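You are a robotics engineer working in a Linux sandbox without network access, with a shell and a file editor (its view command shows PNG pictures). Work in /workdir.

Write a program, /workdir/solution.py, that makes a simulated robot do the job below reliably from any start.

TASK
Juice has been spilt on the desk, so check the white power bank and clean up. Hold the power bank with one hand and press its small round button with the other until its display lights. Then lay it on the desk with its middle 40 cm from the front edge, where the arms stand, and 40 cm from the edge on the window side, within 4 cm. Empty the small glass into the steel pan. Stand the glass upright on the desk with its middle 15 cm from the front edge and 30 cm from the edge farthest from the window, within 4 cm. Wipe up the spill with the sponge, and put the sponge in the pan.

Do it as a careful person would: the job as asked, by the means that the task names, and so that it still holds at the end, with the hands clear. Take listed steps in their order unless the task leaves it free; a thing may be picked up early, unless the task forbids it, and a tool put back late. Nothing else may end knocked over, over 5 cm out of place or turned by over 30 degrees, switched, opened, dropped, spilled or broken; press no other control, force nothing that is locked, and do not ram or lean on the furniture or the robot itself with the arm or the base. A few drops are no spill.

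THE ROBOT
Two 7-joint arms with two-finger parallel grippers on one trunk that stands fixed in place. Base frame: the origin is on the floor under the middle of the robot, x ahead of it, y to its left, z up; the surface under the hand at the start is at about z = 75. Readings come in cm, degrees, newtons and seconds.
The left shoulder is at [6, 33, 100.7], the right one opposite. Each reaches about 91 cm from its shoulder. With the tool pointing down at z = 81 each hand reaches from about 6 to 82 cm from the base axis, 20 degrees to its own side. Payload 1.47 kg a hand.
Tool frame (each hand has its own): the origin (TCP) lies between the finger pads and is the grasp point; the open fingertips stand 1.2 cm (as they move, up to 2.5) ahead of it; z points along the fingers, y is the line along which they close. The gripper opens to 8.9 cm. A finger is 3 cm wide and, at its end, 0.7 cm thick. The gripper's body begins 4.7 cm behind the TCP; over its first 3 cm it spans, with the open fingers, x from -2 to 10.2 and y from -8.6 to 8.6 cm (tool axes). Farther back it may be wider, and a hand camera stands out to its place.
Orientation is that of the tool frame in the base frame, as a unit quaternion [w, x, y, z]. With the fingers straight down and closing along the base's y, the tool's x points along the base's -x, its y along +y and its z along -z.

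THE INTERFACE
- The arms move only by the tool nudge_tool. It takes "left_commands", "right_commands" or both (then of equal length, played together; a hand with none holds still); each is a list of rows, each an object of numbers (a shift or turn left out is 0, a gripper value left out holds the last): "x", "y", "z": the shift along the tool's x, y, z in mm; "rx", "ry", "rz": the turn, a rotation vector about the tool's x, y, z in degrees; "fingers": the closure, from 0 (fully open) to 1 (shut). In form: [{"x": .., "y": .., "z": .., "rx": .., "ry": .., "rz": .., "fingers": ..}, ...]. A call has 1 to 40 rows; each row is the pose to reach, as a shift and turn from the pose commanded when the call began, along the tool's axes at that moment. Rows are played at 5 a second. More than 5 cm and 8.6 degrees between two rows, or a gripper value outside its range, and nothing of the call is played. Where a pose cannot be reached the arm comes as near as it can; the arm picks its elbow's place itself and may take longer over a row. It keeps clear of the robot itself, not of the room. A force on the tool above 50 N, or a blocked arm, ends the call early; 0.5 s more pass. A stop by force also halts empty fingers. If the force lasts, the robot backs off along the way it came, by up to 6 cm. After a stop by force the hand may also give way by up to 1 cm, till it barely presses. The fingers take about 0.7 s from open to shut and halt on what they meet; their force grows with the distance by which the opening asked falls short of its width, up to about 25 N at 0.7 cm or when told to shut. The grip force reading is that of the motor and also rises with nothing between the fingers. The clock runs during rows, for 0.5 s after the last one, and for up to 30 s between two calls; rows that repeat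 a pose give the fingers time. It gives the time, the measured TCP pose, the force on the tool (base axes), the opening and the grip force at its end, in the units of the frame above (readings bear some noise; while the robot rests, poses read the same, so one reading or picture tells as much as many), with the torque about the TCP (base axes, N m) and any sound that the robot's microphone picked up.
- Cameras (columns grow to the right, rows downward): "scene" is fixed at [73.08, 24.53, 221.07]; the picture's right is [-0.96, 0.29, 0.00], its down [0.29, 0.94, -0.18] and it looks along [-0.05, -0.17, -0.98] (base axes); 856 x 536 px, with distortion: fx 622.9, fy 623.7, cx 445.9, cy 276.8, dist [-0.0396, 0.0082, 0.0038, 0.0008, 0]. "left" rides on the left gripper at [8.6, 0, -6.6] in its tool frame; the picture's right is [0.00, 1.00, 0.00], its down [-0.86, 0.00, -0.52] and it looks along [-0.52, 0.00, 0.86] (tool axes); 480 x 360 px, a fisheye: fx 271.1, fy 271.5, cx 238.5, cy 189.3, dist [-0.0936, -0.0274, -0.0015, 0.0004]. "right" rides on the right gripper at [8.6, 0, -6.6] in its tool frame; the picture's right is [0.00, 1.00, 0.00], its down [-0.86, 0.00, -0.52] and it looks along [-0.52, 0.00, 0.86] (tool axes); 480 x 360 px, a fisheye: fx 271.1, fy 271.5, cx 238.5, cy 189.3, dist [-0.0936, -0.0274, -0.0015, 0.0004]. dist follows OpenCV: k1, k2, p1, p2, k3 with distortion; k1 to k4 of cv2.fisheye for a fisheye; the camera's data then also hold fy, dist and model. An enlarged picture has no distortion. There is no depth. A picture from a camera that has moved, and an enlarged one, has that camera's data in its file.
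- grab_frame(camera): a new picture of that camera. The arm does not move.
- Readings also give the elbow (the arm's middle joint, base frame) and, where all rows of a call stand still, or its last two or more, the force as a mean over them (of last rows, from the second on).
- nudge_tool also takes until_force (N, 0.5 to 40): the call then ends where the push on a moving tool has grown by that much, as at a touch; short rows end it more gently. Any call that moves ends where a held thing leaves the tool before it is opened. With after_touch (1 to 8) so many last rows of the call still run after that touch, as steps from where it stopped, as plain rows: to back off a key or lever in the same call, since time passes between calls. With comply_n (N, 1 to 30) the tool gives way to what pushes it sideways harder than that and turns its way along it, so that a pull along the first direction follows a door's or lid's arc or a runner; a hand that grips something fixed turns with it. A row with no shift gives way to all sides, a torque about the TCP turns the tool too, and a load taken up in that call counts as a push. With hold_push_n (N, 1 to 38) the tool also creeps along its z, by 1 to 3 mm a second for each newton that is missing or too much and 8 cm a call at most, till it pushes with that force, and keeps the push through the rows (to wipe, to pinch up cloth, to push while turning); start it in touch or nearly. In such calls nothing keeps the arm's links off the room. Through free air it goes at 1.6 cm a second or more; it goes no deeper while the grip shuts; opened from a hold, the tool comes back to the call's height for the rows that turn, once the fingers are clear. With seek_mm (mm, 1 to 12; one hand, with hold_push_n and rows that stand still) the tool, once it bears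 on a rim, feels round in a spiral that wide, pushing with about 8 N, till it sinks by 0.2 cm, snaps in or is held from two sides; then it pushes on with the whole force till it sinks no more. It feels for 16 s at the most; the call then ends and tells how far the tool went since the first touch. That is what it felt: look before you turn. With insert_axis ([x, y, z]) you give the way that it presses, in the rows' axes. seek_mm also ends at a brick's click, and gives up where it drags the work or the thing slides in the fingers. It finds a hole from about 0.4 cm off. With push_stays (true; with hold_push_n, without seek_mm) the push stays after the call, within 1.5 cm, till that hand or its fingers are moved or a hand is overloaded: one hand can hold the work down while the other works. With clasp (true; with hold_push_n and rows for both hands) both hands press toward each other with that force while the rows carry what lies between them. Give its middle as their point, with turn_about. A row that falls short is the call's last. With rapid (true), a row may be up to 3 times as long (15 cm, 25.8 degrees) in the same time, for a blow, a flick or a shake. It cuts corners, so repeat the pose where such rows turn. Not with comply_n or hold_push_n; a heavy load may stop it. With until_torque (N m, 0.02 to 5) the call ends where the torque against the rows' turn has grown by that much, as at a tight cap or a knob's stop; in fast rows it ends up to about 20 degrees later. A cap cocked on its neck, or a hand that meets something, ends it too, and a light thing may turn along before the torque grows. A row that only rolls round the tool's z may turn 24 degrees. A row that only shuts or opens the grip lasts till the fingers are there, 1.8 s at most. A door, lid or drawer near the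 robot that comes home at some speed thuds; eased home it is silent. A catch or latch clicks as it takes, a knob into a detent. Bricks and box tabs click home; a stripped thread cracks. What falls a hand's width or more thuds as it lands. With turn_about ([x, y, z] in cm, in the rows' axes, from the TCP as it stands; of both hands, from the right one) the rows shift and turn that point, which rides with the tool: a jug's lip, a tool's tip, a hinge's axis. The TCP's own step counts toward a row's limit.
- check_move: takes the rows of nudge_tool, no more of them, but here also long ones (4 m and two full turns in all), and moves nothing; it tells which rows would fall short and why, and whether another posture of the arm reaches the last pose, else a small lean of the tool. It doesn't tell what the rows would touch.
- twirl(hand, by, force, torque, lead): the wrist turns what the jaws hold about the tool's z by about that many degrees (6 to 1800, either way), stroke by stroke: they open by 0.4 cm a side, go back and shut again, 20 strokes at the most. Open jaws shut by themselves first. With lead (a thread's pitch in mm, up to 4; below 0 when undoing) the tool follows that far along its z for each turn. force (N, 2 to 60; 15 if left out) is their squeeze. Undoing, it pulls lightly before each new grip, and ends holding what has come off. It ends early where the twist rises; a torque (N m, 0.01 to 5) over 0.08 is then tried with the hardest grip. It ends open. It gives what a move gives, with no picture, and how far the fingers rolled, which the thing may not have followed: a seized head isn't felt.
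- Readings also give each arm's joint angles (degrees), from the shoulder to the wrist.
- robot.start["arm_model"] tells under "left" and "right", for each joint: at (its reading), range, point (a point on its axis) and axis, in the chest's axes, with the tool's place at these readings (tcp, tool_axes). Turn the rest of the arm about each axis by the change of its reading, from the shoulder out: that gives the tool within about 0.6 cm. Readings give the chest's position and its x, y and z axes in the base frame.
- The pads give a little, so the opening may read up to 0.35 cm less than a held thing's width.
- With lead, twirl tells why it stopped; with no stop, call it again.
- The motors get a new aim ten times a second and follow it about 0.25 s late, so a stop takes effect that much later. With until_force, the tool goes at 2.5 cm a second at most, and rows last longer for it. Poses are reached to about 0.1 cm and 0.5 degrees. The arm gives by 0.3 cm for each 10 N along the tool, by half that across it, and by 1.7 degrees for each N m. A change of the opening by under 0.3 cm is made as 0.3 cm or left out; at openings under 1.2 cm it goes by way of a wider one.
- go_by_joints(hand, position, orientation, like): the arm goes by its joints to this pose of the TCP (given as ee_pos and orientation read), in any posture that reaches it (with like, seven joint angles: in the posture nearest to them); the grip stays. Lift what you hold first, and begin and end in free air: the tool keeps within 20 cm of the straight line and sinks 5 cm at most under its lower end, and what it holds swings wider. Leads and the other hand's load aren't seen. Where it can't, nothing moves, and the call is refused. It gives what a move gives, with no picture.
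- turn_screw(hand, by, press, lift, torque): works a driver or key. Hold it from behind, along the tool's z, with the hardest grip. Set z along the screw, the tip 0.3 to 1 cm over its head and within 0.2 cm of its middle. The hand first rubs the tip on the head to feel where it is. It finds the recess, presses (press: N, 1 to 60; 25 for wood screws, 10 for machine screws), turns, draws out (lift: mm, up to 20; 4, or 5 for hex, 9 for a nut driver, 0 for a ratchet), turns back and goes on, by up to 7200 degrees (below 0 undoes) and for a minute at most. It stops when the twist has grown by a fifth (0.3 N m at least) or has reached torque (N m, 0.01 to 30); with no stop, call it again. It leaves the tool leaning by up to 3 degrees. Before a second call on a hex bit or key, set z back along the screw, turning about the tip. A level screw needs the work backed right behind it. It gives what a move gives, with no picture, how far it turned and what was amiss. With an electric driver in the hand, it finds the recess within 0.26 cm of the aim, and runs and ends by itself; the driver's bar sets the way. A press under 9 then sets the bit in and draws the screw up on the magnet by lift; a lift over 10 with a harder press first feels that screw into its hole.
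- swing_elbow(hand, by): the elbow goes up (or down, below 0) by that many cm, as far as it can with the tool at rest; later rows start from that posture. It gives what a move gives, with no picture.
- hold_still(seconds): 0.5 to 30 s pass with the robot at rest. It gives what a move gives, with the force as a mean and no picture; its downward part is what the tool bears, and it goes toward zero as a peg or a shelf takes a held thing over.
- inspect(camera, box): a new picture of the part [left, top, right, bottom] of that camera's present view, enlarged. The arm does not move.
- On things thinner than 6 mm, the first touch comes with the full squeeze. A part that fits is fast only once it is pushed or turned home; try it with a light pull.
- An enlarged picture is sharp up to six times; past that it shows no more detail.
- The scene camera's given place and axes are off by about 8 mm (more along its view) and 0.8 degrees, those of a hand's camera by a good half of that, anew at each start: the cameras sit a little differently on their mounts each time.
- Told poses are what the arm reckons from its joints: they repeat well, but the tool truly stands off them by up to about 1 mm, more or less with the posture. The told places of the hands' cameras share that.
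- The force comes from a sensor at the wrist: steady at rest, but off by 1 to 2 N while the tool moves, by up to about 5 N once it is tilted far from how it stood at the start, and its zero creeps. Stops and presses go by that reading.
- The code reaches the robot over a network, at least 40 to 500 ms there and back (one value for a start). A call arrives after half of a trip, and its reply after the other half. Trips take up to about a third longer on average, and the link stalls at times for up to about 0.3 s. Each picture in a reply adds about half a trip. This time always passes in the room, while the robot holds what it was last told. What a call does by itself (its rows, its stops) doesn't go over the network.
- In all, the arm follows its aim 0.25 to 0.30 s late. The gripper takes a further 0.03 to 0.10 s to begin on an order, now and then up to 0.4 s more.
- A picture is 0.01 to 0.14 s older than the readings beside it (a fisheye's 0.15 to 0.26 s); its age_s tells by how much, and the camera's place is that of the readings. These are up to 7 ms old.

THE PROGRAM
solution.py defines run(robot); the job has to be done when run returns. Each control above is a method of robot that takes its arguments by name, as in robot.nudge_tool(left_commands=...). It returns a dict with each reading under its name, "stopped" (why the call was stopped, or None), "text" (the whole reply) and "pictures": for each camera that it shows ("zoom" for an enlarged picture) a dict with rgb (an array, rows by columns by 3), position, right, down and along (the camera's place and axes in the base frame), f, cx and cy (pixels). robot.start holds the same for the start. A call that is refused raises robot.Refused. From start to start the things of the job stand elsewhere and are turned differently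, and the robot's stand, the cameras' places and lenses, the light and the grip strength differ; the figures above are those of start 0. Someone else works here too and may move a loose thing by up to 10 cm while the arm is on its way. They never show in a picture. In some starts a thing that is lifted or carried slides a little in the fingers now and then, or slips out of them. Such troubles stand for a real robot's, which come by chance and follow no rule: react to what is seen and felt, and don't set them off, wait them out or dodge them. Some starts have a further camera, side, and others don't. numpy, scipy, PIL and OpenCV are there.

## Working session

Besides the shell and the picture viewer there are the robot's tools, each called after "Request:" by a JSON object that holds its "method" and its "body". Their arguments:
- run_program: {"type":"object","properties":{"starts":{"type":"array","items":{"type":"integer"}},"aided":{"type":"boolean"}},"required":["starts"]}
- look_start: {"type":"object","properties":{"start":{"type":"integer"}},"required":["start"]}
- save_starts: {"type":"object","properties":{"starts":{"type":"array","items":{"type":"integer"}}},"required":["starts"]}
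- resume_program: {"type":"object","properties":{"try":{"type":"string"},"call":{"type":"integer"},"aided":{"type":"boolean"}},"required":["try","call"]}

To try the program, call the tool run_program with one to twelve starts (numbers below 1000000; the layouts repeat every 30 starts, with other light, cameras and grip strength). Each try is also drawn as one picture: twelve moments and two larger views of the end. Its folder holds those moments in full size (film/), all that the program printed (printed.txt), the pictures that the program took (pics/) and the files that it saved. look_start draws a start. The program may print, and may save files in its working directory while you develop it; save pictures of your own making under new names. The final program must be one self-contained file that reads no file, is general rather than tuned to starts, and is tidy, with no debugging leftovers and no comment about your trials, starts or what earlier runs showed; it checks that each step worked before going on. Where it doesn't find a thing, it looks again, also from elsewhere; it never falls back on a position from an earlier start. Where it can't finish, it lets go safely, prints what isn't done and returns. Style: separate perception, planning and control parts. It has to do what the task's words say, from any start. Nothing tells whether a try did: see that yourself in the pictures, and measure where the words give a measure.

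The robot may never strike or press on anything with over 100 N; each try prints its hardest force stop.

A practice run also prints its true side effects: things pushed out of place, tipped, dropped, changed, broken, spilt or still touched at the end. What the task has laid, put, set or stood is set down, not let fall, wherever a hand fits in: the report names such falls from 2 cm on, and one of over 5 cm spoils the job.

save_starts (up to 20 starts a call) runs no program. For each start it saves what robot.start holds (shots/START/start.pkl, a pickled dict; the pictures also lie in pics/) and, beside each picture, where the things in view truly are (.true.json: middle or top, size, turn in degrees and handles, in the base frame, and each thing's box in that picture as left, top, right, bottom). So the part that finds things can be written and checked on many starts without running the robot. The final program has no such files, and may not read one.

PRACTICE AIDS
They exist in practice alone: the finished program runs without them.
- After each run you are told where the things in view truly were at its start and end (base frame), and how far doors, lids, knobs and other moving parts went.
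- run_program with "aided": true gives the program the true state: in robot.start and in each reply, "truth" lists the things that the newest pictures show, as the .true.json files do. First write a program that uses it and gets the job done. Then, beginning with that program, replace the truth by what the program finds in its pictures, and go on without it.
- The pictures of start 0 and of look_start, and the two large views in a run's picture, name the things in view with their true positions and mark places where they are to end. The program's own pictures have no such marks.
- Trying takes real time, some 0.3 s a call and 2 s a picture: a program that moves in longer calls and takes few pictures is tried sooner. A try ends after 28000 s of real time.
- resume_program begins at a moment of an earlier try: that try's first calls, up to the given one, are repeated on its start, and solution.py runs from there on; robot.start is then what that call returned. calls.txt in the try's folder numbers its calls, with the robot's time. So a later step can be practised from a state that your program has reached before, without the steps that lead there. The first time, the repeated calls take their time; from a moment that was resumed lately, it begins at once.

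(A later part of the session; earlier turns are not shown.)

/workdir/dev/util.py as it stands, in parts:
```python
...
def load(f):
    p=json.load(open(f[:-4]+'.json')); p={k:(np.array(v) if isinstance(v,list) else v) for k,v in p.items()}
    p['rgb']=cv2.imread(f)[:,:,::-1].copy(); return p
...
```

```bash
cd /workdir/dev; cat src/d_ctrl.py src/e_job.py
```

```text
# ======================================================================================
# Control: the robot's calls
# ======================================================================================

class Body:
    """The robot with its latest readings. A move that goes wrong raises a Setback."""

    def __init__(self, robot):
        self.robot, self.reading = robot, robot.start
        self.models = {hand: ArmModel(robot.start, hand) for hand in HANDS}

    def pose(self, hand):
        w, x, y, z = self.reading[f"{hand}_orientation"]
        return frame(self.reading[f"{hand}_ee_pos"], Rotation.from_quat([x, y, z, w]).as_matrix())

    def posture(self, hand):
        return np.radians(self.reading[f"{hand}_joint angles"])

    def gap(self, hand):
        return max(0.0, self.reading[f"{hand}_finger_gap"])

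    def grip_force(self, hand):
        return self.reading[f"{hand}_grasp_force"]

    def upward_force(self, hand):
        return self.reading[f"{hand}_ft_force"][2]

    def _call(self, control, **arguments):
        try:
            reply = getattr(self.robot, control)(**arguments)
        except self.robot.Refused as refusal:
            raise Setback(f"{control} was refused: {refusal}") from refusal
        if "left_ee_pos" in reply:
            self.reading = reply
        return reply

    def _rows(self, hand, poses):
        here, rows = self.pose(hand), []
        for pose in poses:
            shift = 10 * here[:3, :3].T @ (pose[:3, 3] - here[:3, 3])
            values = map(float, (*shift, *turn_between(here, pose)))
            rows.append(dict(zip(("x", "y", "z", "rx", "ry", "rz"), values)))
        return {f"{hand}_commands": rows}

    def _check_arrival(self, hand, target):
        here = self.pose(hand)
        if (np.linalg.norm(here[:3, 3] - target[:3, 3]) > 1.2
                or np.linalg.norm(turn_between(here, target)) > 5):
            raise Setback(f"the {hand} hand fell short of its aim")

    def can_follow(self, hand, keys):
        return "fall short" not in self._call("check_move", **self._rows(hand, keys))["text"]

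    def follow(self, hand, keys, step=2.5, turn=6.0):
        """Moves through the key poses, by at most that step and turn in each row."""
        poses = densify([self.pose(hand)] + list(keys), step, turn)[1:]
        size = min(40, int(165 / turn))
        for index in range(0, len(poses), size):
            reply = self._call("nudge_tool", **self._rows(hand, poses[index:index + size]))
            if reply["stopped"]:
                raise Setback(f"the {hand} hand was stopped: {reply['stopped']}")
        self._check_arrival(hand, keys[-1])

    def feel(self, hand, target, force, step):
        """Moves toward the target till the push has grown by that force; tells if it has."""
        poses = densify([self.pose(hand), target], step, 3.0)[1:]
        for index in range(0, len(poses), 40):
            reply = self._call("nudge_tool", until_force=force,
                               **self._rows(hand, poses[index:index + 40]))
            if reply["stopped"] and "as much as was asked" not in reply["stopped"]:
                raise Setback(f"the {hand} hand was stopped: {reply['stopped']}")
            if reply["stopped"]:
                return True
        return False

    def rise(self, hand, height, step=1.5):
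        self.follow(hand, [shifted(self.pose(hand), height * UP)], step)

    def set_gap(self, hand, gap, rows=1):
        """Opens or shuts the fingers, in even steps if there are several rows."""
        gaps = np.linspace(self.gap(hand), gap, rows + 1)[1:]
        closures = np.clip(1 - np.append(gaps, gap) / FULL_GAP, 0.0, 1.0)
        self._call("nudge_tool", **{f"{hand}_commands": [{"fingers": float(closure)}
                                                         for closure in closures]})

    def go(self, hand, posture, target=None):
        """Goes by the joints to a posture, or with it to the exact pose of the tool."""
        model = self.models[hand]
        target = model.forward(posture)[0][0] if target is None else target
        x, y, z, w = map(float, Rotation.from_matrix(target[:3, :3]).as_quat())
        reply = self._call("go_by_joints", hand=hand, position=target[:3, 3].tolist(),
                           orientation=[w, x, y, z], like=np.degrees(posture).tolist())
        if reply["stopped"]:
            raise Setback(f"the {hand} arm was stopped: {reply['stopped']}")
        self._check_arrival(hand, target)

    def raise_elbow(self, hand):
        self._call("swing_elbow", hand=hand, by=30.0)

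    def wait(self, seconds):
        self._call("hold_still", seconds=seconds)

    def picture(self, camera):
        return self._call("grab_frame", camera=camera)["pictures"][camera]


# ======================================================================================
# The job
# ======================================================================================

class Job:
    """The steps of the task, each with its checks, and the skills that they share."""

    TRIES = 4
    USUAL_HAND = {"bank": "right", "glass": "left"}

    def __init__(self, robot):
        self.body, self.scene = Body(robot), Scene()
        self.planner = Planner(self.body, self.scene)
        self.eyes = Eyes(self.body, self.scene, robot.start["pictures"])
        self.lit = self.poured = self.wiped = False

    # ---- getting about --------------------------------------------------------------

    def travel(self, hand, route):
        """Takes the empty hand to the start of a route."""
        *vias, goal = self.planner.way(hand, route.start)
        for posture in vias:
            self.go(hand, posture)
        self.go(hand, goal, route.keys[0])

    def go(self, hand, posture, target=None):
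        """A long joint move is made in parts, which keeps it to the rehearsed line."""
        start = self.body.posture(hand)
        parts = int(np.ceil(np.abs(posture - start).max() / np.radians(100)))
        for between in np.linspace(start, posture, parts + 1)[1:-1]:
            self.body.go(hand, between)
        self.body.go(hand, posture, target)

    def park(self, hand):
        route = first(self.planner.routes(hand, self.planner.rest(hand)), f"rest the {hand} arm")
        if np.abs(route.start - self.body.posture(hand)).max() > 0.1:
            self.travel(hand, route)

    def carry(self, hand, routes, what):
        """Takes the load to the start of the first route that the robot agrees to."""
        for route in islice(routes, 8):
            if route.swing:
                self.body.raise_elbow(hand)
            if self.body.can_follow(hand, route.lead[1:] + route.keys[1:]):
                self.body.follow(hand, route.lead[1:])
                self.check_hold(hand)
                return route
        raise Setback(f"found no way to {what}")

    # ---- looking --------------------------------------------------------------------

    def look(self, camera):
        """Brings the scene up to date from a new picture; gives the names of what it shows."""
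        return self.eyes.update(self.eyes.view(camera, self.body.picture(camera)))

    def look_at(self, hand, xy, distance):
        self.travel(hand, first(self.planner.routes(hand, self.planner.view(hand, xy, distance)),
                                "look at the desk"))
        return self.eyes.view(hand, self.body.picture(hand))

    def survey(self):
        """Looks over the desk with both hands, and from more places if something is missed."""
        views = []
        for ahead, aside in ((62.0, 0.7), (72.0, 0.2), (50.0, 0.2), (55.0, 1.0)):
            for hand in HANDS:
                place = np.array([ahead, aside * self.body.models[hand].shoulder[1]])
                views.append(self.look_at(hand, place, 46.0))
                self.park(hand)
            if self.eyes.survey(views):
                return
        if not self.scene.desk:
            raise Setback("the desk's edges were not found")

    def locate(self, hand, name):
        """Finds a thing with this empty hand's camera: where it was, or else anywhere."""
        for distance in (30.0, 44.0):
            if name in self.scene.things and name in self.eyes.update(
                    self.look_at(hand, self.scene.things[name].xy, distance)):
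                return
        for x, y in product((55.0, 75.0), (0.2, 0.9, -0.5)):
            place = np.array([x, y * self.body.models[hand].shoulder[1]])
            if self.eyes.search(self.look_at(hand, place, 44.0), name) and name in self.eyes.update(
                    self.look_at(hand, self.scene.things[name].xy, 30.0)):
                return
        raise Setback(f"the {name} was not found")

    # ---- picking up and putting down ------------------------------------------------

    def is_holding(self, hand):
        name, gap = self.scene.held[hand].name, self.body.gap(hand)
        if name == "sponge":
            return self.body.grip_force(hand) > 2.5
        width = BANK_SIZE[1] if name == "bank" else GLASS_RADIUS + GLASS_FOOT + 0.4
        return abs(gap - width) < 1.0

    def check_hold(self, hand):
        if not self.is_holding(hand):
            raise Setback(f"the {self.scene.held[hand].name} is not in the {hand} hand")

    def take(self, hand, route):
        """Goes down round a thing, looking on the way, and lifts it. False if it has moved."""
        hold, turn = route.note
        planned = self.scene.things[hold.name]
        if self.body.gap(hand) < FULL_GAP - 0.3:
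            self.body.set_gap(hand, FULL_GAP)
        self.travel(hand, route)
        for height, lower in ((HOVER, 5.0), (5.0, 0.0)):
            seen = hold.name in self.look(hand)
            thing = self.scene.things[hold.name]
            grasp = level_frame(thing.xy, thing.yaw + turn) @ hold.grip
            if seen and thing.distance(planned.xy) < 1.5 and abs(wrap(thing.yaw - planned.yaw)) < 12:
                self.body.follow(hand, [shifted(grasp, height * UP)])
                if not self.body.feel(hand, shifted(grasp, lower * UP), 6.0, 0.5):
                    continue
            self.body.follow(hand, route.keys[:1])
            return False
        self.look(hand)
        self.body.set_gap(hand, SPONGE_GAP if hold.name == "sponge" else 0.0, rows=6)
        self.scene.held[hand] = hold
        self.check_hold(hand)
        self.body.rise(hand, LIFT, step=0.8)
        self.check_hold(hand)
        self.look(hand)
        return True

    def choose_hand(self, name, grips, onward):
        """The hand that does best with a thing, or None if neither can do it."""
        usual = self.USUAL_HAND.get(name)
        if usual and self.planner.pick(usual, name, grips(usual), onward):
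            return usual
        picks = {hand: self.planner.pick(hand, name, grips(hand), onward)
                 for hand in HANDS if hand != usual}
        return min(filter(picks.get, picks), key=lambda hand: picks[hand].cost, default=None)

    def fetch(self, name, grips, onward):
        """Picks a thing up by one of the grips(hand), for the manoeuvre onward(hand, grip).

        If it lies too awkwardly for that, it is first laid within easy reach."""
        def aside(hand, grip):
            return self.planner.lay_aside(hand, grip, self.scene.things[name].xy)

        if name not in self.scene.things:
            self.locate(self.USUAL_HAND.get(name, "left"), name)
        for hand in HANDS:
            self.park(hand)
        hand = self.USUAL_HAND.get(name) or self.choose_hand(name, grips, onward)
        hand = hand or self.choose_hand(name, lambda _: plain_grips(name), aside)
        for _ in range(6 if hand else 0):
            self.locate(hand, name)
            route = self.planner.pick(hand, name, grips(hand), onward)
            if route and self.take(hand, route):
                return hand
            if not route:
                route = self.planner.pick(hand, name, plain_grips(name), aside)
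                if not route:
                    break
                if self.take(hand, route):
                    self.lay_ready(hand, grips(hand))
        raise Setback(f"the {name} could not be picked up")

    def lay_ready(self, hand, grips):
        """Lays the load down where it is easily taken by one of these grips."""
        name, grip = self.scene.held[hand]
        least = min((cost for cost, _ in grips), default=0.0)

        def handy(route):
            grasps = self.planner.routes(hand, self.planner.grasp(name, route.note, grips))
            return any(grasp.cost < least + 2.0 for grasp in islice(grasps, 1))

        aside = self.planner.lay_aside(hand, grip, self.body.pose(hand)[:2, 3])
        self.lay(hand, filter(handy, self.planner.carries(hand, aside)))

    def lay(self, hand, routes):
        """Sets the load down by touch, lets go and rises."""
        name = self.scene.held[hand].name
        route = self.carry(hand, routes, f"put the {name} down")
        self.look(hand)
        self.body.feel(hand, shifted(route.keys[-1], -0.8 * UP), 3.0, 0.15)
        if self.body.pose(hand)[2, 3] > route.keys[-1][2, 3] + 2.2:
            raise Setback(f"something is in the way under the {name}")
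        self.let_go(hand)

    def let_go(self, hand, gap=FULL_GAP):
        name, grip = self.scene.held[hand]
        left = self.body.pose(hand) @ np.linalg.inv(grip)
        self.body.set_gap(hand, gap, rows=8)
        self.scene.held[hand] = None
        self.scene.things[name] = Thing(left[:2, 3], azimuth(left[:3, 0]))
        self.body.rise(hand, HOVER, step=1.0)

    def put_at_goal(self, hand):
        name, grip = self.scene.held[hand]
        self.lay(hand, self.planner.carries(hand, self.planner.lay_at_goal(name, grip)))
        self.locate(hand, name)
        if not self.is_at_goal(name):
            raise Setback(f"the {name} is not where it should be")
        self.park(hand)

    def is_at_goal(self, name):
        return self.scene.things[name].distance(self.scene.desk.goal(name)) < 2.8

    def fetch_for_goal(self, name):
        return self.fetch(name, lambda _: plain_grips(name),
                          lambda _, grip: self.planner.lay_at_goal(name, grip))

    # ---- the power bank -------------------------------------------------------------

    def check_bank(self):
        if self.lit:
            hand = self.fetch_for_goal("bank")
        else:
            hand = self.fetch("bank", lambda _: pressing_grips(), self.planner.present)
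            self.light_display(hand)
        self.put_at_goal(hand)

    def light_display(self, holder):
        presser, grip = other(holder), self.scene.held[holder].grip

        def pressable(route):
            press = self.planner.press(route.keys[-1] @ np.linalg.inv(grip))
            return any(self.planner.routes(presser, press, beside=route.end))

        routes = self.planner.carries(holder, self.planner.present(holder, grip))
        self.carry(holder, filter(pressable, routes), "hold the bank for the other hand")
        self.body.set_gap(presser, 0.0)
        press = self.planner.press(self.eyes.load_pose(holder))
        route = first(self.planner.routes(presser, press), "reach the button")
        self.travel(presser, route)
        for aside in ((0.0, 0.0), (-0.4, 0.0), (0.4, 0.0), (0.0, 0.5), (0.0, -0.5), (0.0, 0.0)):
            self.check_hold(holder)
            self.lit = self.press_button(holder, route.note, aside)
            if self.lit:
                break
        self.park(presser)
        self.body.set_gap(presser, FULL_GAP)
        if not self.lit:
            raise Setback("the display did not light")

    def press_button(self, holder, manner, aside):
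        """One gentle press, that far aside of where the button is seen; True if it lights."""
        presser = other(holder)
        if not self.eyes.refine_hold(self.eyes.view(presser, self.body.picture(presser)), holder):
            raise Setback("the bank was not seen in the hand")
        bank = self.eyes.load_pose(holder)
        pose = self.planner.press_pose(shifted(bank, bank[:3, :2] @ aside), *manner)
        self.body.follow(presser, [shifted(pose, PRESS_HOVER * UP), shifted(pose, 1.5 * UP)], 1.0)
        dark = self.eyes.view(presser, self.body.picture(presser))
        self.body.feel(presser, shifted(pose, -1.2 * UP), 2.5, 0.08)
        self.body.wait(1.0)
        self.body.picture(presser)
        self.body.follow(presser, [shifted(pose, 1.5 * UP)], 0.5)
        lit = display_lit(dark, self.eyes.view(presser, self.body.picture(presser)), bank)
        self.body.follow(presser, [shifted(pose, PRESS_HOVER * UP)])
        return lit

    # ---- the glass ------------------------------------------------------------------

    def empty_glass(self):
        if self.poured:
            hand = self.fetch_for_goal("glass")
        else:
            self.locate(self.USUAL_HAND["glass"], "pan")
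            hand = self.fetch("glass", lambda _: pouring_grips(), self.planner.pour)
            self.pour(hand)
        self.put_at_goal(hand)

    def bring_over_pan(self, hand, manoeuvre, tolerance):
        """Carries the load to the start of manoeuvre(hand, grip), till the pan is seen there."""
        for _ in range(self.TRIES):
            pan, grip = self.scene.things["pan"], self.scene.held[hand].grip
            route = self.carry(hand, self.planner.carries(hand, manoeuvre(hand, grip)),
                               "reach the pan")
            if "pan" not in self.look(hand):
                self.locate(other(hand), "pan")
                self.park(other(hand))
            if self.scene.things["pan"].distance(pan.xy) < tolerance:
                return route
        raise Setback("the pan was not found under the hand")

    def pour(self, hand):
        route = self.bring_over_pan(hand, self.planner.pour, 1.0)
        self.body.follow(hand, route.keys[1:], step=1.0, turn=3.3)
        self.body.wait(2.0)
        self.body.picture(hand)
        self.body.follow(hand, route.keys[-2::-1], step=1.5, turn=5.5)
        self.check_hold(hand)
        self.look(hand)
        self.poured = True

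    # ---- the spill ------------------------------------------------------------------

    def clean_up(self):
        grips = self.planner.stowing_grips
        self.locate("left", "pan")
        if self.wiped:
            hand = self.fetch("sponge", grips, self.planner.stow)
        else:
            self.locate("left", "spill")
            hand = self.fetch("sponge", grips, self.planner.wipe)
            self.wipe(hand)
        self.stow_sponge(hand)

    def wipe(self, hand):
        for _ in range(self.TRIES):
            grip = self.scene.held[hand].grip
            route = self.carry(hand, self.planner.carries(hand, self.planner.wipe(hand, grip)),
                               "wipe the spill")
            self.look(hand)
            depth = self.bear_down(hand, route.keys[1])
            self.body.follow(hand, [shifted(key, -depth * UP) for key in route.keys[2:]], step=1.2)
            self.body.rise(hand, LIFT + depth)
            view = self.planner.view(hand, self.scene.things["spill"].xy, 25.0, above_middle=22.0)
            self.carry(hand, self.planner.carries(hand, view), "look at the wiped place")
            self.wiped = self.eyes.is_clean(self.eyes.view(hand, self.body.picture(hand)))
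            if self.wiped:
                del self.scene.things["spill"]
                return
        raise Setback("the spill is still there")

    def bear_down(self, hand, pose):
        """Presses the sponge on the desk; gives how far below that pose the hand then is."""
        free = self.body.upward_force(hand)
        self.body.feel(hand, shifted(pose, -0.3 * UP), 2.5, 0.2)
        for _ in range(3):
            missing = 6.5 - (self.body.upward_force(hand) - free)
            height = max(self.body.pose(hand)[2, 3] - missing / 9, pose[2, 3] - 0.35)
            if missing > 1.0:
                self.body.follow(hand, [shifted(pose, (height - pose[2, 3]) * UP)], step=0.2)
        if self.body.upward_force(hand) - free < 2.0:
            raise Setback("the sponge does not bear on the desk")
        return pose[2, 3] - self.body.pose(hand)[2, 3]

    def stow_sponge(self, hand):
        route = self.bring_over_pan(hand, self.planner.stow, 0.5)
        inside = route.keys[-1]
        self.body.feel(hand, shifted(inside, (0.8 - route.note) * UP), 2.5, 0.25)
        if self.body.pose(hand)[2, 3] > inside[2, 3] - route.note + 4.6:
            raise Setback("the sponge did not go into the pan")
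        self.body.set_gap(hand, STOW_GAP, rows=10)
        self.body.rise(hand, 1.0, step=0.3)
        self.let_go(hand, STOW_GAP + 1.2)
        self.locate(hand, "pan")
        self.park(hand)

    # ---- all of it ------------------------------------------------------------------

    def recover(self):
        """After a setback: puts down what is still held and brings the hands to rest."""
        for hand in sorted(HANDS, key=lambda hand: bool(self.scene.held[hand])):
            try:
                hold = self.scene.held[hand]
                if hold and self.is_holding(hand):
                    self.body.rise(hand, max(1.0, DESK_Z + LIFT - self.eyes.load_pose(hand)[2, 3]))
                    aside = self.planner.lay_aside(hand, hold.grip, self.body.pose(hand)[:2, 3])
                    self.lay(hand, self.planner.carries(hand, aside))
                elif hold:
                    self.let_go(hand)
                elif self.body.pose(hand)[2, 3] < DESK_Z + 12:
                    self.body.rise(hand, 6.0)
                self.park(hand)
            except Setback as setback:
                print(f"While clearing up: {setback}.")

    def attempt(self, step):
        for _ in range(self.TRIES):
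            try:
                step()
                return True
            except Setback as setback:
                print(f"Setback: {setback}.")
                self.recover()
        return False

    def do(self):
        steps = {"checking the power bank and laying it down": self.check_bank,
                 "emptying the glass and standing it": self.empty_glass,
                 "wiping up and putting the sponge in the pan": self.clean_up}
        if self.attempt(self.survey):
            steps = {what: step for what, step in steps.items() if not self.attempt(step)}
        print(f"Not done: {'; '.join(steps)}." if steps else "The job is done.")


def run(robot):
    Job(robot).do()
```

```bash
cd /workdir/dev; cat aided_eyes.py devlog.py sheet.py
```

```text
# ---- dev stand-in: truth-based eyes, and a log of every picture with its truth ----
import pickle, time as _time
LOG=[]; TR={}
def _truth(reply):
    for t in reply.get('truth',[]) or []: TR[t['name']]=t
    return {t['name']:t for t in reply.get('truth',[]) or []}
def tthing(name,T):
    if name=='bank' and 'power bank' in T: return Thing(T['power bank']['centre'],T['power bank']['yaw']+180)
    if name=='glass' and 'small glass' in T: return Thing(T['small glass']['centre'])
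    if name=='sponge' and 'sponge' in T:
        c=np.array(T['sponge']['corners']); return Thing(T['sponge']['centre'],azimuth(max([c[1]-c[0],c[2]-c[1]],key=np.linalg.norm)))
    if name=='pan' and 'spare pan' in T and 'milk pan' in T:
        p=np.array(T['spare pan']['top']); return Thing(p,azimuth(np.array(T['milk pan']['centre'])-p))
class Clut:
    def __init__(s,d): s.d=d
    def distances(s,p):
        d=s.d; cy=(d.far+d.window)/2
        cl=np.hypot(p[...,0]-d.front-40.6,p[...,1]-d.window-12)-12
        mat=prism_distance(d.front+36-p[...,0],d.far-29-p[...,1])
        ck=np.hypot(p[...,0]-d.front-75,p[...,1]-cy+18)-16
        return prism_distance(np.minimum(cl,mat),p[...,2]-82),prism_distance(ck,p[...,2]-107)
class Eyes:
    def __init__(s,body,scene,pics): s.body,s.scene=body,scene; _truth(body.robot.start)
    def view(s,cam,pic): return pic
    def update(s,view):
        held=[h.name for h in s.scene.held.values() if h]
        for n in ('bank','glass','sponge','pan'):
            t=tthing(n,TR)
            if t and n not in held:
                if n=='sponge' and n in s.scene.things: t.yaw=s.scene.things[n].yaw+wrap(t.yaw-s.scene.things[n].yaw,180)
                if n=='glass' and n in s.scene.things: t.yaw=s.scene.things[n].yaw
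                s.scene.things[n]=t
        return set(s.scene.things)
    def survey(s,views):
        top=TR['repair desk']['top']; sc=s.scene; sc.desk=Desk(top[0]-43.2,top[1]-60,top[1]+60); sc.clutter=Clut(sc.desk)
        sc.things['spill']=Thing([sc.desk.front+14,top[1]-7]); s.update(None); return True
    def load_pose(s,h): return s.body.pose(h)@np.linalg.inv(s.scene.held[h].grip)
    def refine_hold(s,view,h):
        t=tthing('bank',TR); s.scene.held[h]=Hold('bank',np.linalg.inv(level_frame(t.xy,t.yaw,TR['power bank']['centre'][2]-1.2-DESK_Z))@s.body.pose(h)); return True
    def is_clean(s,view): return True
CLICK=[0]
def display_lit(a,b,bank): return CLICK[0]>0
# ---- dev logging ----
import pickle as _pk, sys as _sys, traceback as _tb
_LOG=[]; _TXT=open('trace.txt','w'); _JOB=[None]
def _say(*a): print(*a,file=_TXT,flush=True)
_call0=Body._call
def _where():
    return '>'.join(f.name for f in _tb.extract_stack() if f.name in vars(Job) and f.name not in('do','attempt','go'))
def _call(self,control,**k):
    try: r=_call0(self,control,**k)
    except Setback as e: _say(_where(),control,'REFUSED',e); raise
    self.n=getattr(self,'n',0)+1
    if '_truth' in globals(): _truth(r)
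    if 'heard' in r['text']:
        _say('   HEARD',r['text'][r['text'].index('heard'):][:60].split('\n')[0])
        if 'CLICK' in globals() and 'click' in r['text']: CLICK[0]+=1
    if control=='grab_frame':
        p=dict(r['pictures'][k['camera']]); p['png']=cv2.imencode('.png',p.pop('rgb'))[1]; sc=_JOB[0].scene
        _LOG.append(dict(n=self.n,where=_where(),cam=k['camera'],pic=p,truth=r.get('truth'),reading={a:b for a,b in self.reading.items() if a.startswith(('left','right','time'))},
          held={h:v and (v.name,v.grip) for h,v in sc.held.items()},things={n:(t.xy.copy(),t.yaw) for n,t in sc.things.items()}))
        _say(self.n,_where(),'PIC',k['camera'],len(_LOG)-1)
    elif control=='check_move':
        if 'fall short' in r['text']: _say(self.n,_where(),'check',r['text'][:200])
    else:
        h=k.get('hand') or ('left' if 'left_commands' in k else 'right'); R=self.reading
        _say(self.n,_where(),control[:5],h[0],'t',R['time_s'],R[h+'_ee_pos'],'F',R[h+'_ft_force'],'gap',R[h+'_finger_gap'],R[h+'_grasp_force'],'q',[round(v) for v in R[h+'_joint angles']],(r.get('stopped') or '')[:90])
    return r
Body._call=_call
def run(robot):
    job=Job(robot); _JOB[0]=job
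    try: job.do()
    except Exception: _tb.print_exc(file=_sys.stdout)
    st={k:v for k,v in robot.start.items()}
    _pk.dump(dict(start=st,log=_LOG),open('log.pkl','wb')); print('sim time',job.body.reading['time_s'],'calls',job.body.n,'pics',len(_LOG))
"""python3 sheet.py out cols W run:idx,idx ... | montage of logged pictures"""
import sys,pickle,cv2,numpy as np
out,cols,W=sys.argv[1],int(sys.argv[2]),int(sys.argv[3]); ims=[]
for a in sys.argv[4:]:
    run,sel=a.split(':'); L=pickle.load(open(f'/workdir/runs/{run}/log.pkl','rb'))['log']
    idx=range(len(L)) if sel=='*' else [int(i) for i in sel.split(',')] if sel[0].isdigit() else [i for i,e in enumerate(L) if e['where'].endswith(sel)]
    for i in idx:
        e=L[i]; im=cv2.imdecode(e['pic']['png'],1)[:,:,::-1].copy(); im=(255*(im/255.)**.75).astype(np.uint8)
        im=cv2.resize(im,(W,W*3//4),interpolation=cv2.INTER_AREA)
        cv2.putText(im,f"{run.split('start')[1]}:{i} "+'>'.join(e['where'].split('>')[-2:])[:26],(2,11),0,.38,(0,255,255),1); ims.append(im)
while len(ims)%cols: ims.append(np.zeros_like(ims[0]))
cv2.imwrite(out,np.vstack([np.hstack(ims[i:i+cols]) for i in range(0,len(ims),cols)]))
```

```bash
cd /workdir/dev; cat util.py lib0.py t4.py; python3 - <<'E'
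import pickle
D=pickle.load(open('/workdir/runs/011_start13/log.pkl','rb'))
print(D['start'].keys()); print({k:(v if k!='rgb' else v.shape) for k,v in D['start']['pictures']['left'].items()})
print({k:(v if k!='rgb' else v.shape) for k,v in D['start']['pictures']['scene'].items()})
for i,e in enumerate(D['log']): print(i,e['where'],e['cam'],[t['name'] for t in e['truth']], {h:v and v[0] for h,v in e['held'].items()})
print(D['log'][2]['truth']); print({k:v for k,v in D['log'][2]['pic'].items() if k!='png'})
E
```

```text
exec(open('/workdir/dev/lib0.py').read())
def load(f):
    p=json.load(open(f[:-4]+'.json')); p={k:(np.array(v) if isinstance(v,list) else v) for k,v in p.items()}
    p['rgb']=cv2.imread(f)[:,:,::-1].copy(); return p
def plane(p,o,u,v,nu,nv,res):
    a,b=np.meshgrid(np.arange(nu)*res,np.arange(nv)*res)
    X=np.array(o,float)+a[...,None]*np.array(u,float)+b[...,None]*np.array(v,float)
    uv=project(p,X.reshape(-1,3)).reshape(nv,nu,2).astype(np.float32)
    return cv2.remap(p['rgb'],uv[...,0],uv[...,1],cv2.INTER_LINEAR)
def grid(im,step,u0,v0,du,dv):
    im=np.ascontiguousarray(im[:,:,::-1]); o=im.copy()
    for i,x in enumerate(range(0,im.shape[1],step)): cv2.line(o,(x,0),(x,im.shape[0]),(0,255,0),1); cv2.putText(im,'%g'%(u0+i*du),(x+1,10),0,.35,(0,255,255))
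    for i,y in enumerate(range(0,im.shape[0],step)): cv2.line(o,(0,y),(im.shape[1],y),(0,255,0),1); cv2.putText(im,'%g'%(v0+i*dv),(0,y+10),0,.35,(0,255,255))
    return cv2.addWeighted(im,.8,o,.2,0)
def gam(im,g=0.6): return (255*(im/255.)**g).astype(np.uint8)
import numpy as np, cv2, pickle, json, time
from scipy.spatial.transform import Rotation as Rot, Slerp

def pose(p, R):
    T=np.eye(4); T[:3,:3]=R; T[:3,3]=p; return T
def tool_R(az, tilt=0.0, roll=0.0):
    """camera side (tool x) toward azimuth az; tilt>0 swings the fingers toward that side"""
    a=np.radians(az)
    x=np.array([np.cos(a),np.sin(a),0]); z=np.array([0,0,-1.0]); y=np.cross(z,x)
    return np.column_stack([x,y,z])@Rot.from_euler('YZ',[tilt,roll],degrees=True).as_matrix()
class B:
    def __init__(s,robot):
        s.r=robot; s.last=robot.start; s.n=0
    def T(s,h):
        q=s.last[h+'_orientation']
        return pose(s.last[h+'_ee_pos'],Rot.from_quat([q[1],q[2],q[3],q[0]]).as_matrix())
    def call(s,name,**k):
        t=time.time()
        r=getattr(s.r,name)(**k)
        if 'left_ee_pos' in r: s.last=r
        return r
    def show(s,h,tag=''):
        r=s.last
        print(tag,'t',r['time_s'],h,r[h+'_ee_pos'],r[h+'_orientation'],'q',r[h+'_joint angles'],'F',r[h+'_ft_force'],r[h+'_ft_torque'],'gap',r[h+'_finger_gap'],r[h+'_grasp_force'],'stop',r.get('stopped'))
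    def rows(s,h,Ts,step=3.0,ang=7.0):
        out=[];A=s.T(h)
        for Bt in Ts:
            rv=Rot.from_matrix(A[:3,:3].T@Bt[:3,:3]).as_rotvec()
            n=max(1,int(np.ceil(max(np.linalg.norm(Bt[:3,3]-A[:3,3])/step,np.degrees(np.linalg.norm(rv))/ang))))
            for i in range(1,n+1):
                out.append(pose(A[:3,3]+(Bt[:3,3]-A[:3,3])*i/n,A[:3,:3]@Rot.from_rotvec(rv*i/n).as_matrix()))
            A=Bt
        return out
    def enc(s,h,Ts,fingers=None):
        I=np.linalg.inv(s.T(h)); out=[]
        for T in Ts:
            D=I@T; rv=np.degrees(Rot.from_matrix(D[:3,:3]).as_rotvec())
            d=dict(x=D[0,3]*10,y=D[1,3]*10,z=D[2,3]*10,rx=rv[0],ry=rv[1],rz=rv[2])
            if fingers is not None:d['fingers']=fingers
            out.append({k:float(v) for k,v in d.items()})
        return out
    def move(s,h,Ts,step=3.0,ang=7.0,fingers=None,**k):
        if not isinstance(Ts,list):Ts=[Ts]
        P=s.rows(h,Ts,step,ang)
        for i in range(0,len(P),20 if ang>4 else 40):
            r=s.call('nudge_tool',**{h+'_commands':s.enc(h,P[i:i+(20 if ang>4 else 40)],fingers)},**k)
            if r['stopped']:break
        return r
    def grip(s,h,f,n=1):
        return s.call('nudge_tool',**{h+'_commands':[dict(fingers=f)]*n})
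    def joints(s,h,T,like=None):
        q=Rot.from_matrix(T[:3,:3]).as_quat()
        k=dict(like=[float(v) for v in like]) if like is not None else {}
        return s.call('go_by_joints',hand=h,position=[float(v) for v in T[:3,3]],orientation=[float(v) for v in (q[3],q[0],q[1],q[2])],**k)
    def truth(s,name):
        if not hasattr(s,'tr'): s.tr={t['name']:t for t in s.r.start['truth']}
        for t in s.last.get('truth',[]): s.tr[t['name']]=t
        return s.tr[name]
def project(p,X):
    X=np.atleast_2d(X)-p['position']
    c=np.stack([X@p['right'],X@p['down'],X@p['along']],-1)
    d=p.get('dist'); fy=p.get('fy',p['f'])
    if p.get('model')=='fisheye':
        r=np.hypot(c[...,0],c[...,1])+1e-9; th=np.arctan2(r,c[...,2]); t2=th*th
        k=th*(1+t2*(d[0]+t2*(d[1]+t2*(d[2]+t2*d[3]))))/r
        x,y=c[...,0]*k,c[...,1]*k
    else:
        x,y=c[...,0]/c[...,2],c[...,1]/c[...,2]
        if d is not None:
            r2=x*x+y*y;k=1+r2*(d[0]+r2*(d[1]+r2*d[4]))
            x,y=x*k+2*d[2]*x*y+d[3]*(r2+2*x*x),y*k+d[2]*(r2+2*y*y)+2*d[3]*x*y
    return np.stack([x*p['f']+p['cx'],y*fy+p['cy']],-1)
def zoom(b,cam,X,half):
    p=b.call('grab_frame',camera=cam)['pictures'][cam]
    u,v=project(p,np.array(X,float))[0]
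    h,w=p['rgb'].shape[:2]
    box=[int(max(0,u-half)),int(max(0,v-half*.75)),int(min(w,u+half)),int(min(h,v+half*.75))]
    return b.call('inspect',camera=cam,box=box)
def azpath(p0,a0,p1,a1,n=None):
    a0=np.array(a0,float);a1=np.array(a1,float);p0=np.array(p0,float);p1=np.array(p1,float)
    n=n or int(np.abs(a1-a0).max()/30)+1
    return [pose(p0+(p1-p0)*t,tool_R(*(a0+(a1-a0)*t))) for t in np.arange(1,n+1)/n]
exec(open('util.py').read())
np.set_printoptions(precision=2,suppress=True,linewidth=150)
from scipy.optimize import minimize
from scipy.ndimage import map_coordinates
P=[];M=[]
for s in range(30):
    d=pickle.load(open(f'../shots/{s}/start.pkl','rb'))
    for h in('left','right'):
        p=d['pictures'][h]; q=d[h+'_orientation']; R=Rot.from_quat([*q[1:],q[0]]).as_matrix()
        M.append(np.r_[R.T@(p['position']-d[h+'_ee_pos']),R.T@p['along']*57.3,R.T@p['right']*57.3,p['f'],p['cx'],p['cy']]); P.append(p['rgb'])
M=np.array(M); print(M.mean(0),M.std(0))
cam=dict(position=M[:,:3].mean(0),along=np.array([-.5158,0,.8567]),right=np.array([0,1.,0]),down=np.array([-.8567,0,-.5158]),f=271.1,fy=271.5,cx=238.5,cy=189.3,dist=[-0.0936,-0.0274,-0.0015,0.0004],model='fisheye')
xs,zs=np.meshgrid(np.arange(-3,4,.04),np.arange(3,-5,-.04))
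G=np.concatenate([np.stack([xs,np.full_like(xs,y),zs],-1) for y in(-4.44,4.44)],1)
def edge(im):
    l=cv2.GaussianBlur(np.log(im.astype(np.float32)+8),(0,0),1.5)
    g=np.sqrt((cv2.Sobel(l,-1,1,0)**2+cv2.Sobel(l,-1,0,1)**2).sum(2))/8
    return np.minimum(g,.12)
Es=[edge(i) for i in P]
def warp(im,t,st=1):
    g=G[::st,::st]; uv=project(cam,(g-t).reshape(-1,3)).reshape(*g.shape[:2],2).astype(np.float32)
    return cv2.remap(im,uv[...,0],uv[...,1],cv2.INTER_LINEAR,borderMode=cv2.BORDER_REPLICATE)
T=np.zeros((60,3)); W=((abs(G[...,0])<2.1)&(G[...,2]<1.8)&(G[...,2]>-3.6))[::3,::3]
ref=warp(Es[0],T[0],3)
for it in range(4):
    r=cv2.GaussianBlur(ref,(0,0),[2,1,.5,.5][it]); r=(r-r[W].mean())*W
    for i in range(60):
        f=lambda t:-(warp(Es[i],t,3)*r).sum()
        c=[T[i]]+([np.random.uniform(-.7,.7,3) for _ in range(150)] if it<3 else [])
        t0=min(c,key=f); T[i]=minimize(f,t0,method='Nelder-Mead',options=dict(xatol=.01,fatol=1e-3,initial_simplex=t0+np.vstack([np.zeros(3),.15*np.eye(3)]))).x
    T-=T.mean(0); ref=np.mean([warp(e,t,3) for e,t in zip(Es,T)],0); print(T.std(0),abs(T).max(0))
m=np.mean([warp(e,t) for e,t in zip(P,T)],0).astype(np.uint8); e=np.mean([warp(e,t) for e,t in zip(Es,T)],0)
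a=grid(cv2.resize(gam(m,.5),None,fx=2,fy=2),50,-3,3,1,-1); b=grid(cv2.resize(np.dstack([e/e.max()*255]*3).astype(np.uint8),None,fx=2,fy=2),50,-3,3,1,-1)
cv2.imwrite('/tmp/a.png',np.hstack([a,b])); np.save('mountT.npy',T)
dict_keys(['stopped', 'text', 'time_s', 'left_ee_pos', 'left_orientation', 'left_ft_force', 'left_ft_torque', 'left_finger_gap', 'left_grasp_force', 'left_joint angles', 'left_elbow', 'right_ee_pos', 'right_orientation', 'right_ft_force', 'right_ft_torque', 'right_finger_gap', 'right_grasp_force', 'right_joint angles', 'right_elbow', 'chest position', 'chest axes', 'truth', 'pictures', 'arm_model'])
{'position': array([ 26.6 ,  17.09, 125.28]), 'right': array([-5.e-04,  1.e+00,  9.e-04]), 'down': array([ 0.8565, -0.    ,  0.5161]), 'along': array([ 0.5161,  0.001 , -0.8565]), 'f': 271.1, 'cx': 238.5, 'cy': 189.3, 'fy': 271.5, 'dist': array([-0.0936, -0.0274, -0.0015,  0.0004]), 'model': 'fisheye', 'age_s': 0.224, 'rgb': (360, 480, 3)}
{'position': array([104.88,  20.68, 213.46]), 'right': array([-0.547 ,  0.8372,  0.    ]), 'down': array([ 0.7512,  0.4908, -0.4415]), 'along': array([-0.3696, -0.2415, -0.8973]), 'f': 670.2, 'cx': 445.9, 'cy': 276.8, 'fy': 671.0, 'dist': array([-0.0396,  0.0082,  0.0038,  0.0008,  0.    ]), 'model': 'radial', 'age_s': 0.044, 'rgb': (536, 856, 3)}
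0 survey>look_at left ['power bank', 'power bank button', 'repair desk', 'small glass', 'milk pan', 'sponge', 'spare pan', 'click pen'] {'left': None, 'right': None}
1 survey>look_at right ['power bank', 'power bank button', 'repair desk', 'small glass', 'milk pan', 'sponge', 'spare pan', 'lid latch', 'microfibre cloth'] {'left': None, 'right': None}
2 check_bank>fetch>locate>look_at right ['power bank', 'power bank button', 'repair desk', 'small glass', 'milk pan', 'sponge', 'spare pan', 'microfibre cloth', 'lid latch'] {'left': None, 'right': None}
3 check_bank>fetch>take>look right ['power bank', 'power bank button', 'repair desk', 'small glass', 'milk pan', 'sponge', 'spare pan', 'microfibre cloth', 'lid latch', 'steel nut socket'] {'left': None, 'right': None}
4 check_bank>fetch>take>look right ['power bank', 'power bank button', 'repair desk', 'small glass', 'milk pan', 'sponge', 'spare pan', 'tiny screw', 'microfibre cloth', 'lid latch', 'steel nut socket', 'cook lever'] {'left': None, 'right': None}
5 check_bank>fetch>take>look right ['power bank', 'power bank button', 'repair desk', 'small glass', 'milk pan', 'sponge', 'spare pan', 'tiny screw', 'microfibre cloth', 'lid latch', 'steel nut socket'] {'left': None, 'right': None}
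6 check_bank>fetch>take>look right ['power bank', 'power bank button', 'repair desk', 'small glass', 'milk pan', 'sponge', 'spare pan', 'tiny screw', 'microfibre cloth', 'lid latch', 'steel nut socket', 'cook lever'] {'left': None, 'right': 'bank'}
7 check_bank>light_display>press_button left ['power bank', 'power bank button', 'repair desk', 'small glass', 'milk pan', 'sponge', 'spare pan', 'tiny screw', 'lid latch', 'microfibre cloth'] {'left': None, 'right': 'bank'}
8 check_bank>light_display>press_button left ['power bank', 'power bank button', 'repair desk', 'small glass', 'milk pan', 'sponge', 'spare pan', 'tiny screw', 'lid latch', 'microfibre cloth', 'cook lever'] {'left': None, 'right': 'bank'}
9 check_bank>light_display>press_button left ['power bank', 'power bank button', 'repair desk', 'small glass', 'milk pan', 'sponge', 'spare pan', 'tiny screw', 'lid latch', 'microfibre cloth', 'cook lever'] {'left': None, 'right': 'bank'}
10 check_bank>light_display>press_button left ['power bank', 'power bank button', 'repair desk', 'small glass', 'milk pan', 'sponge', 'spare pan', 'tiny screw', 'lid latch', 'microfibre cloth', 'cook lever'] {'left': None, 'right': 'bank'}
11 check_bank>put_at_goal>lay>look right ['power bank', 'power bank button', 'repair desk', 'small glass', 'milk pan', 'sponge', 'spare pan', 'tiny screw', 'lid latch', 'microfibre cloth', 'steel nut socket', 'tiny screw', 'cook lever', 'rice cooker', 'rice cooker lid'] {'left': None, 'right': 'bank'}
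12 check_bank>put_at_goal>locate>look_at right ['power bank', 'power bank button', 'repair desk', 'small glass', 'milk pan', 'sponge', 'spare pan', 'lid latch', 'microfibre cloth', 'steel nut socket', 'cook lever', 'rice cooker lid', 'rice cooker'] {'left': None, 'right': None}
13 empty_glass>locate>look_at left ['power bank', 'power bank button', 'repair desk', 'small glass', 'milk pan', 'sponge', 'spare pan', 'click pen'] {'left': None, 'right': None}
14 empty_glass>fetch>locate>look_at left ['power bank', 'power bank button', 'repair desk', 'small glass', 'milk pan', 'sponge', 'spare pan', 'click pen', 'pen button'] {'left': None, 'right': None}
15 empty_glass>fetch>take>look left ['power bank', 'power bank button', 'repair desk', 'small glass', 'milk pan', 'sponge', 'spare pan', 'click pen', 'pen button', 'cutting mat'] {'left': None, 'right': None}
16 empty_glass>fetch>take>look left ['power bank', 'power bank button', 'repair desk', 'small glass', 'milk pan', 'sponge', 'spare pan', 'click pen', 'pen button', 'cutting mat', 'induction hob'] {'left': None, 'right': None}
17 empty_glass>fetch>take>look left ['power bank', 'power bank button', 'repair desk', 'small glass', 'milk pan', 'sponge', 'spare pan', 'click pen', 'pen button', 'cutting mat', 'induction hob'] {'left': None, 'right': None}
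18 empty_glass>fetch>take>look left ['power bank', 'power bank button', 'repair desk', 'small glass', 'milk pan', 'sponge', 'spare pan', 'click pen', 'pen button', 'cutting mat', 'induction hob'] {'left': 'glass', 'right': None}
19 empty_glass>pour>bring_over_pan>look left ['power bank', 'power bank button', 'repair desk', 'small glass', 'milk pan', 'sponge', 'spare pan', 'click pen', 'cutting mat'] {'left': 'glass', 'right': None}
20 empty_glass>pour left ['power bank', 'power bank button', 'repair desk', 'small glass', 'milk pan', 'sponge', 'spare pan', 'click pen', 'cutting mat'] {'left': 'glass', 'right': None}
21 empty_glass>pour>look left ['power bank', 'power bank button', 'repair desk', 'small glass', 'milk pan', 'sponge', 'spare pan', 'click pen', 'cutting mat'] {'left': 'glass', 'right': None}
22 empty_glass>put_at_goal>lay>look left ['power bank', 'power bank button', 'repair desk', 'small glass', 'milk pan', 'sponge', 'spare pan', 'click pen'] {'left': 'glass', 'right': None}
23 empty_glass>put_at_goal>locate>look_at left ['power bank', 'power bank button', 'repair desk', 'small glass', 'milk pan', 'sponge', 'spare pan', 'click pen'] {'left': None, 'right': None}
24 clean_up>locate>look_at left ['power bank', 'power bank button', 'repair desk', 'small glass', 'milk pan', 'sponge', 'spare pan', 'click pen'] {'left': None, 'right': None}
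25 clean_up>locate>look_at left ['power bank', 'power bank button', 'repair desk', 'small glass', 'milk pan', 'sponge', 'spare pan'] {'left': None, 'right': None}
26 clean_up>fetch>locate>look_at left ['power bank', 'power bank button', 'repair desk', 'small glass', 'milk pan', 'sponge', 'spare pan'] {'left': None, 'right': None}
27 clean_up>fetch>take>look left ['power bank', 'power bank button', 'repair desk', 'small glass', 'milk pan', 'sponge', 'spare pan'] {'left': None, 'right': None}
28 clean_up>fetch>take>look left ['power bank', 'power bank button', 'repair desk', 'small glass', 'milk pan', 'sponge', 'spare pan'] {'left': None, 'right': None}
29 clean_up>fetch>take>look left ['power bank', 'power bank button', 'repair desk', 'small glass', 'milk pan', 'sponge', 'spare pan', 'click pen'] {'left': None, 'right': None}
30 clean_up>fetch>take>look left ['power bank', 'power bank button', 'repair desk', 'small glass', 'milk pan', 'sponge', 'spare pan'] {'left': 'sponge', 'right': None}
31 clean_up>wipe>look left ['power bank', 'power bank button', 'repair desk', 'small glass', 'milk pan', 'sponge', 'spare pan'] {'left': 'sponge', 'right': None}
32 clean_up>wipe left ['power bank', 'power bank button', 'repair desk', 'small glass', 'milk pan', 'sponge', 'spare pan'] {'left': 'sponge', 'right': None}
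33 clean_up>stow_sponge>bring_over_pan>look left ['power bank', 'power bank button', 'repair desk', 'small glass', 'milk pan', 'sponge', 'spare pan', 'click pen'] {'left': 'sponge', 'right': None}
34 clean_up>stow_sponge>locate>look_at left ['power bank', 'power bank button', 'repair desk', 'small glass', 'milk pan', 'sponge', 'spare pan', 'click pen'] {'left': None, 'right': None}
[{'name': 'power bank', 'centre': [58.7, -20.6, 76.2], 'size': [15.3, 6.6, 2.4], 'yaw': -176.0, 'tilt': 0, 'foot_top_z': [75.0, 77.4]}, {'name': 'power bank button', 'centre': [64.5, -21.6, 77.5], 'moves': 'slides', 'axis': [0.0, 0.0, -1.0], 'now': -0.0, 'shut_open': [0.0, 0.1]}, {'name': 'repair desk', 'top': [72.2, 0.0, 75.0], 'size': [116.0, 82.0], 'yaw': -90.0}, {'name': 'small glass', 'centre': [51.0, 41.5, 78.6], 'size': [5.8, 5.7, 7.2], 'yaw': 118.0, 'tilt': 0, 'foot_top_z': [75.0, 82.2]}, {'name': 'milk pan', 'centre': [65.4, 7.8, 79.9], 'size': [28.8, 14.5, 9.8], 'yaw': -51.0, 'tilt': 0, 'foot_top_z': [75.0, 84.8], 'handles': [[71.0, 1.4, 82.6]]}, {'name': 'sponge', 'centre': [35.0, 18.3, 76.6], 'corners': [[38.2, 14.0, 75.3], [37.8, 22.9, 75.3], [31.8, 22.6, 75.3], [32.2, 13.7, 75.3]], 'top_z': 78.2}, {'name': 'spare pan', 'top': [60.9, 13.8, 75.5], 'size': [9.3, 9.3], 'yaw': -51.0}, {'name': 'microfibre cloth', 'centre': [69.6, -48.0, 77.2], 'corners': [[80.8, -56.0, 75.7], [76.4, -36.1, 75.5], [56.3, -48.1, 77.1], [65.4, -57.7, 78.1]], 'top_z': 81.5, 'own_corners': [[72.6, -39.2, 75.3], [80.8, -56.0, 75.7], [66.6, -56.1, 75.9], [63.8, -40.0, 75.3]], 'lies_open': 0.38}, {'name': 'lid latch', 'centre': [91.3, -20.9, 92.2], 'handles': [[90.4, -21.0, 90.6]], 'moves': 'turns', 'axis': [-0.07, 1.0, 0.0], 'pivot': [92.0, -20.9, 93.8], 'now': -0.0, 'shut_open': [0.0, 60.0]}]
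{'position': array([ 58.6 , -20.61, 104.97]), 'right': array([ 0.2291, -0.9734, -0.0038]), 'down': array([-0.9633, -0.2272,  0.1427]), 'along': array([-0.1398, -0.029 , -0.9898]), 'f': 271.1, 'cx': 238.5, 'cy': 189.3, 'fy': 271.5, 'dist': array([-0.0936, -0.0274, -0.0015,  0.0004]), 'model': 'fisheye', 'age_s': 0.21}
```

```bash
cd /workdir/dev; python3 sheet.py /tmp/s1.png 6 320 '011_start13:*'
```

```text
(no output)
```

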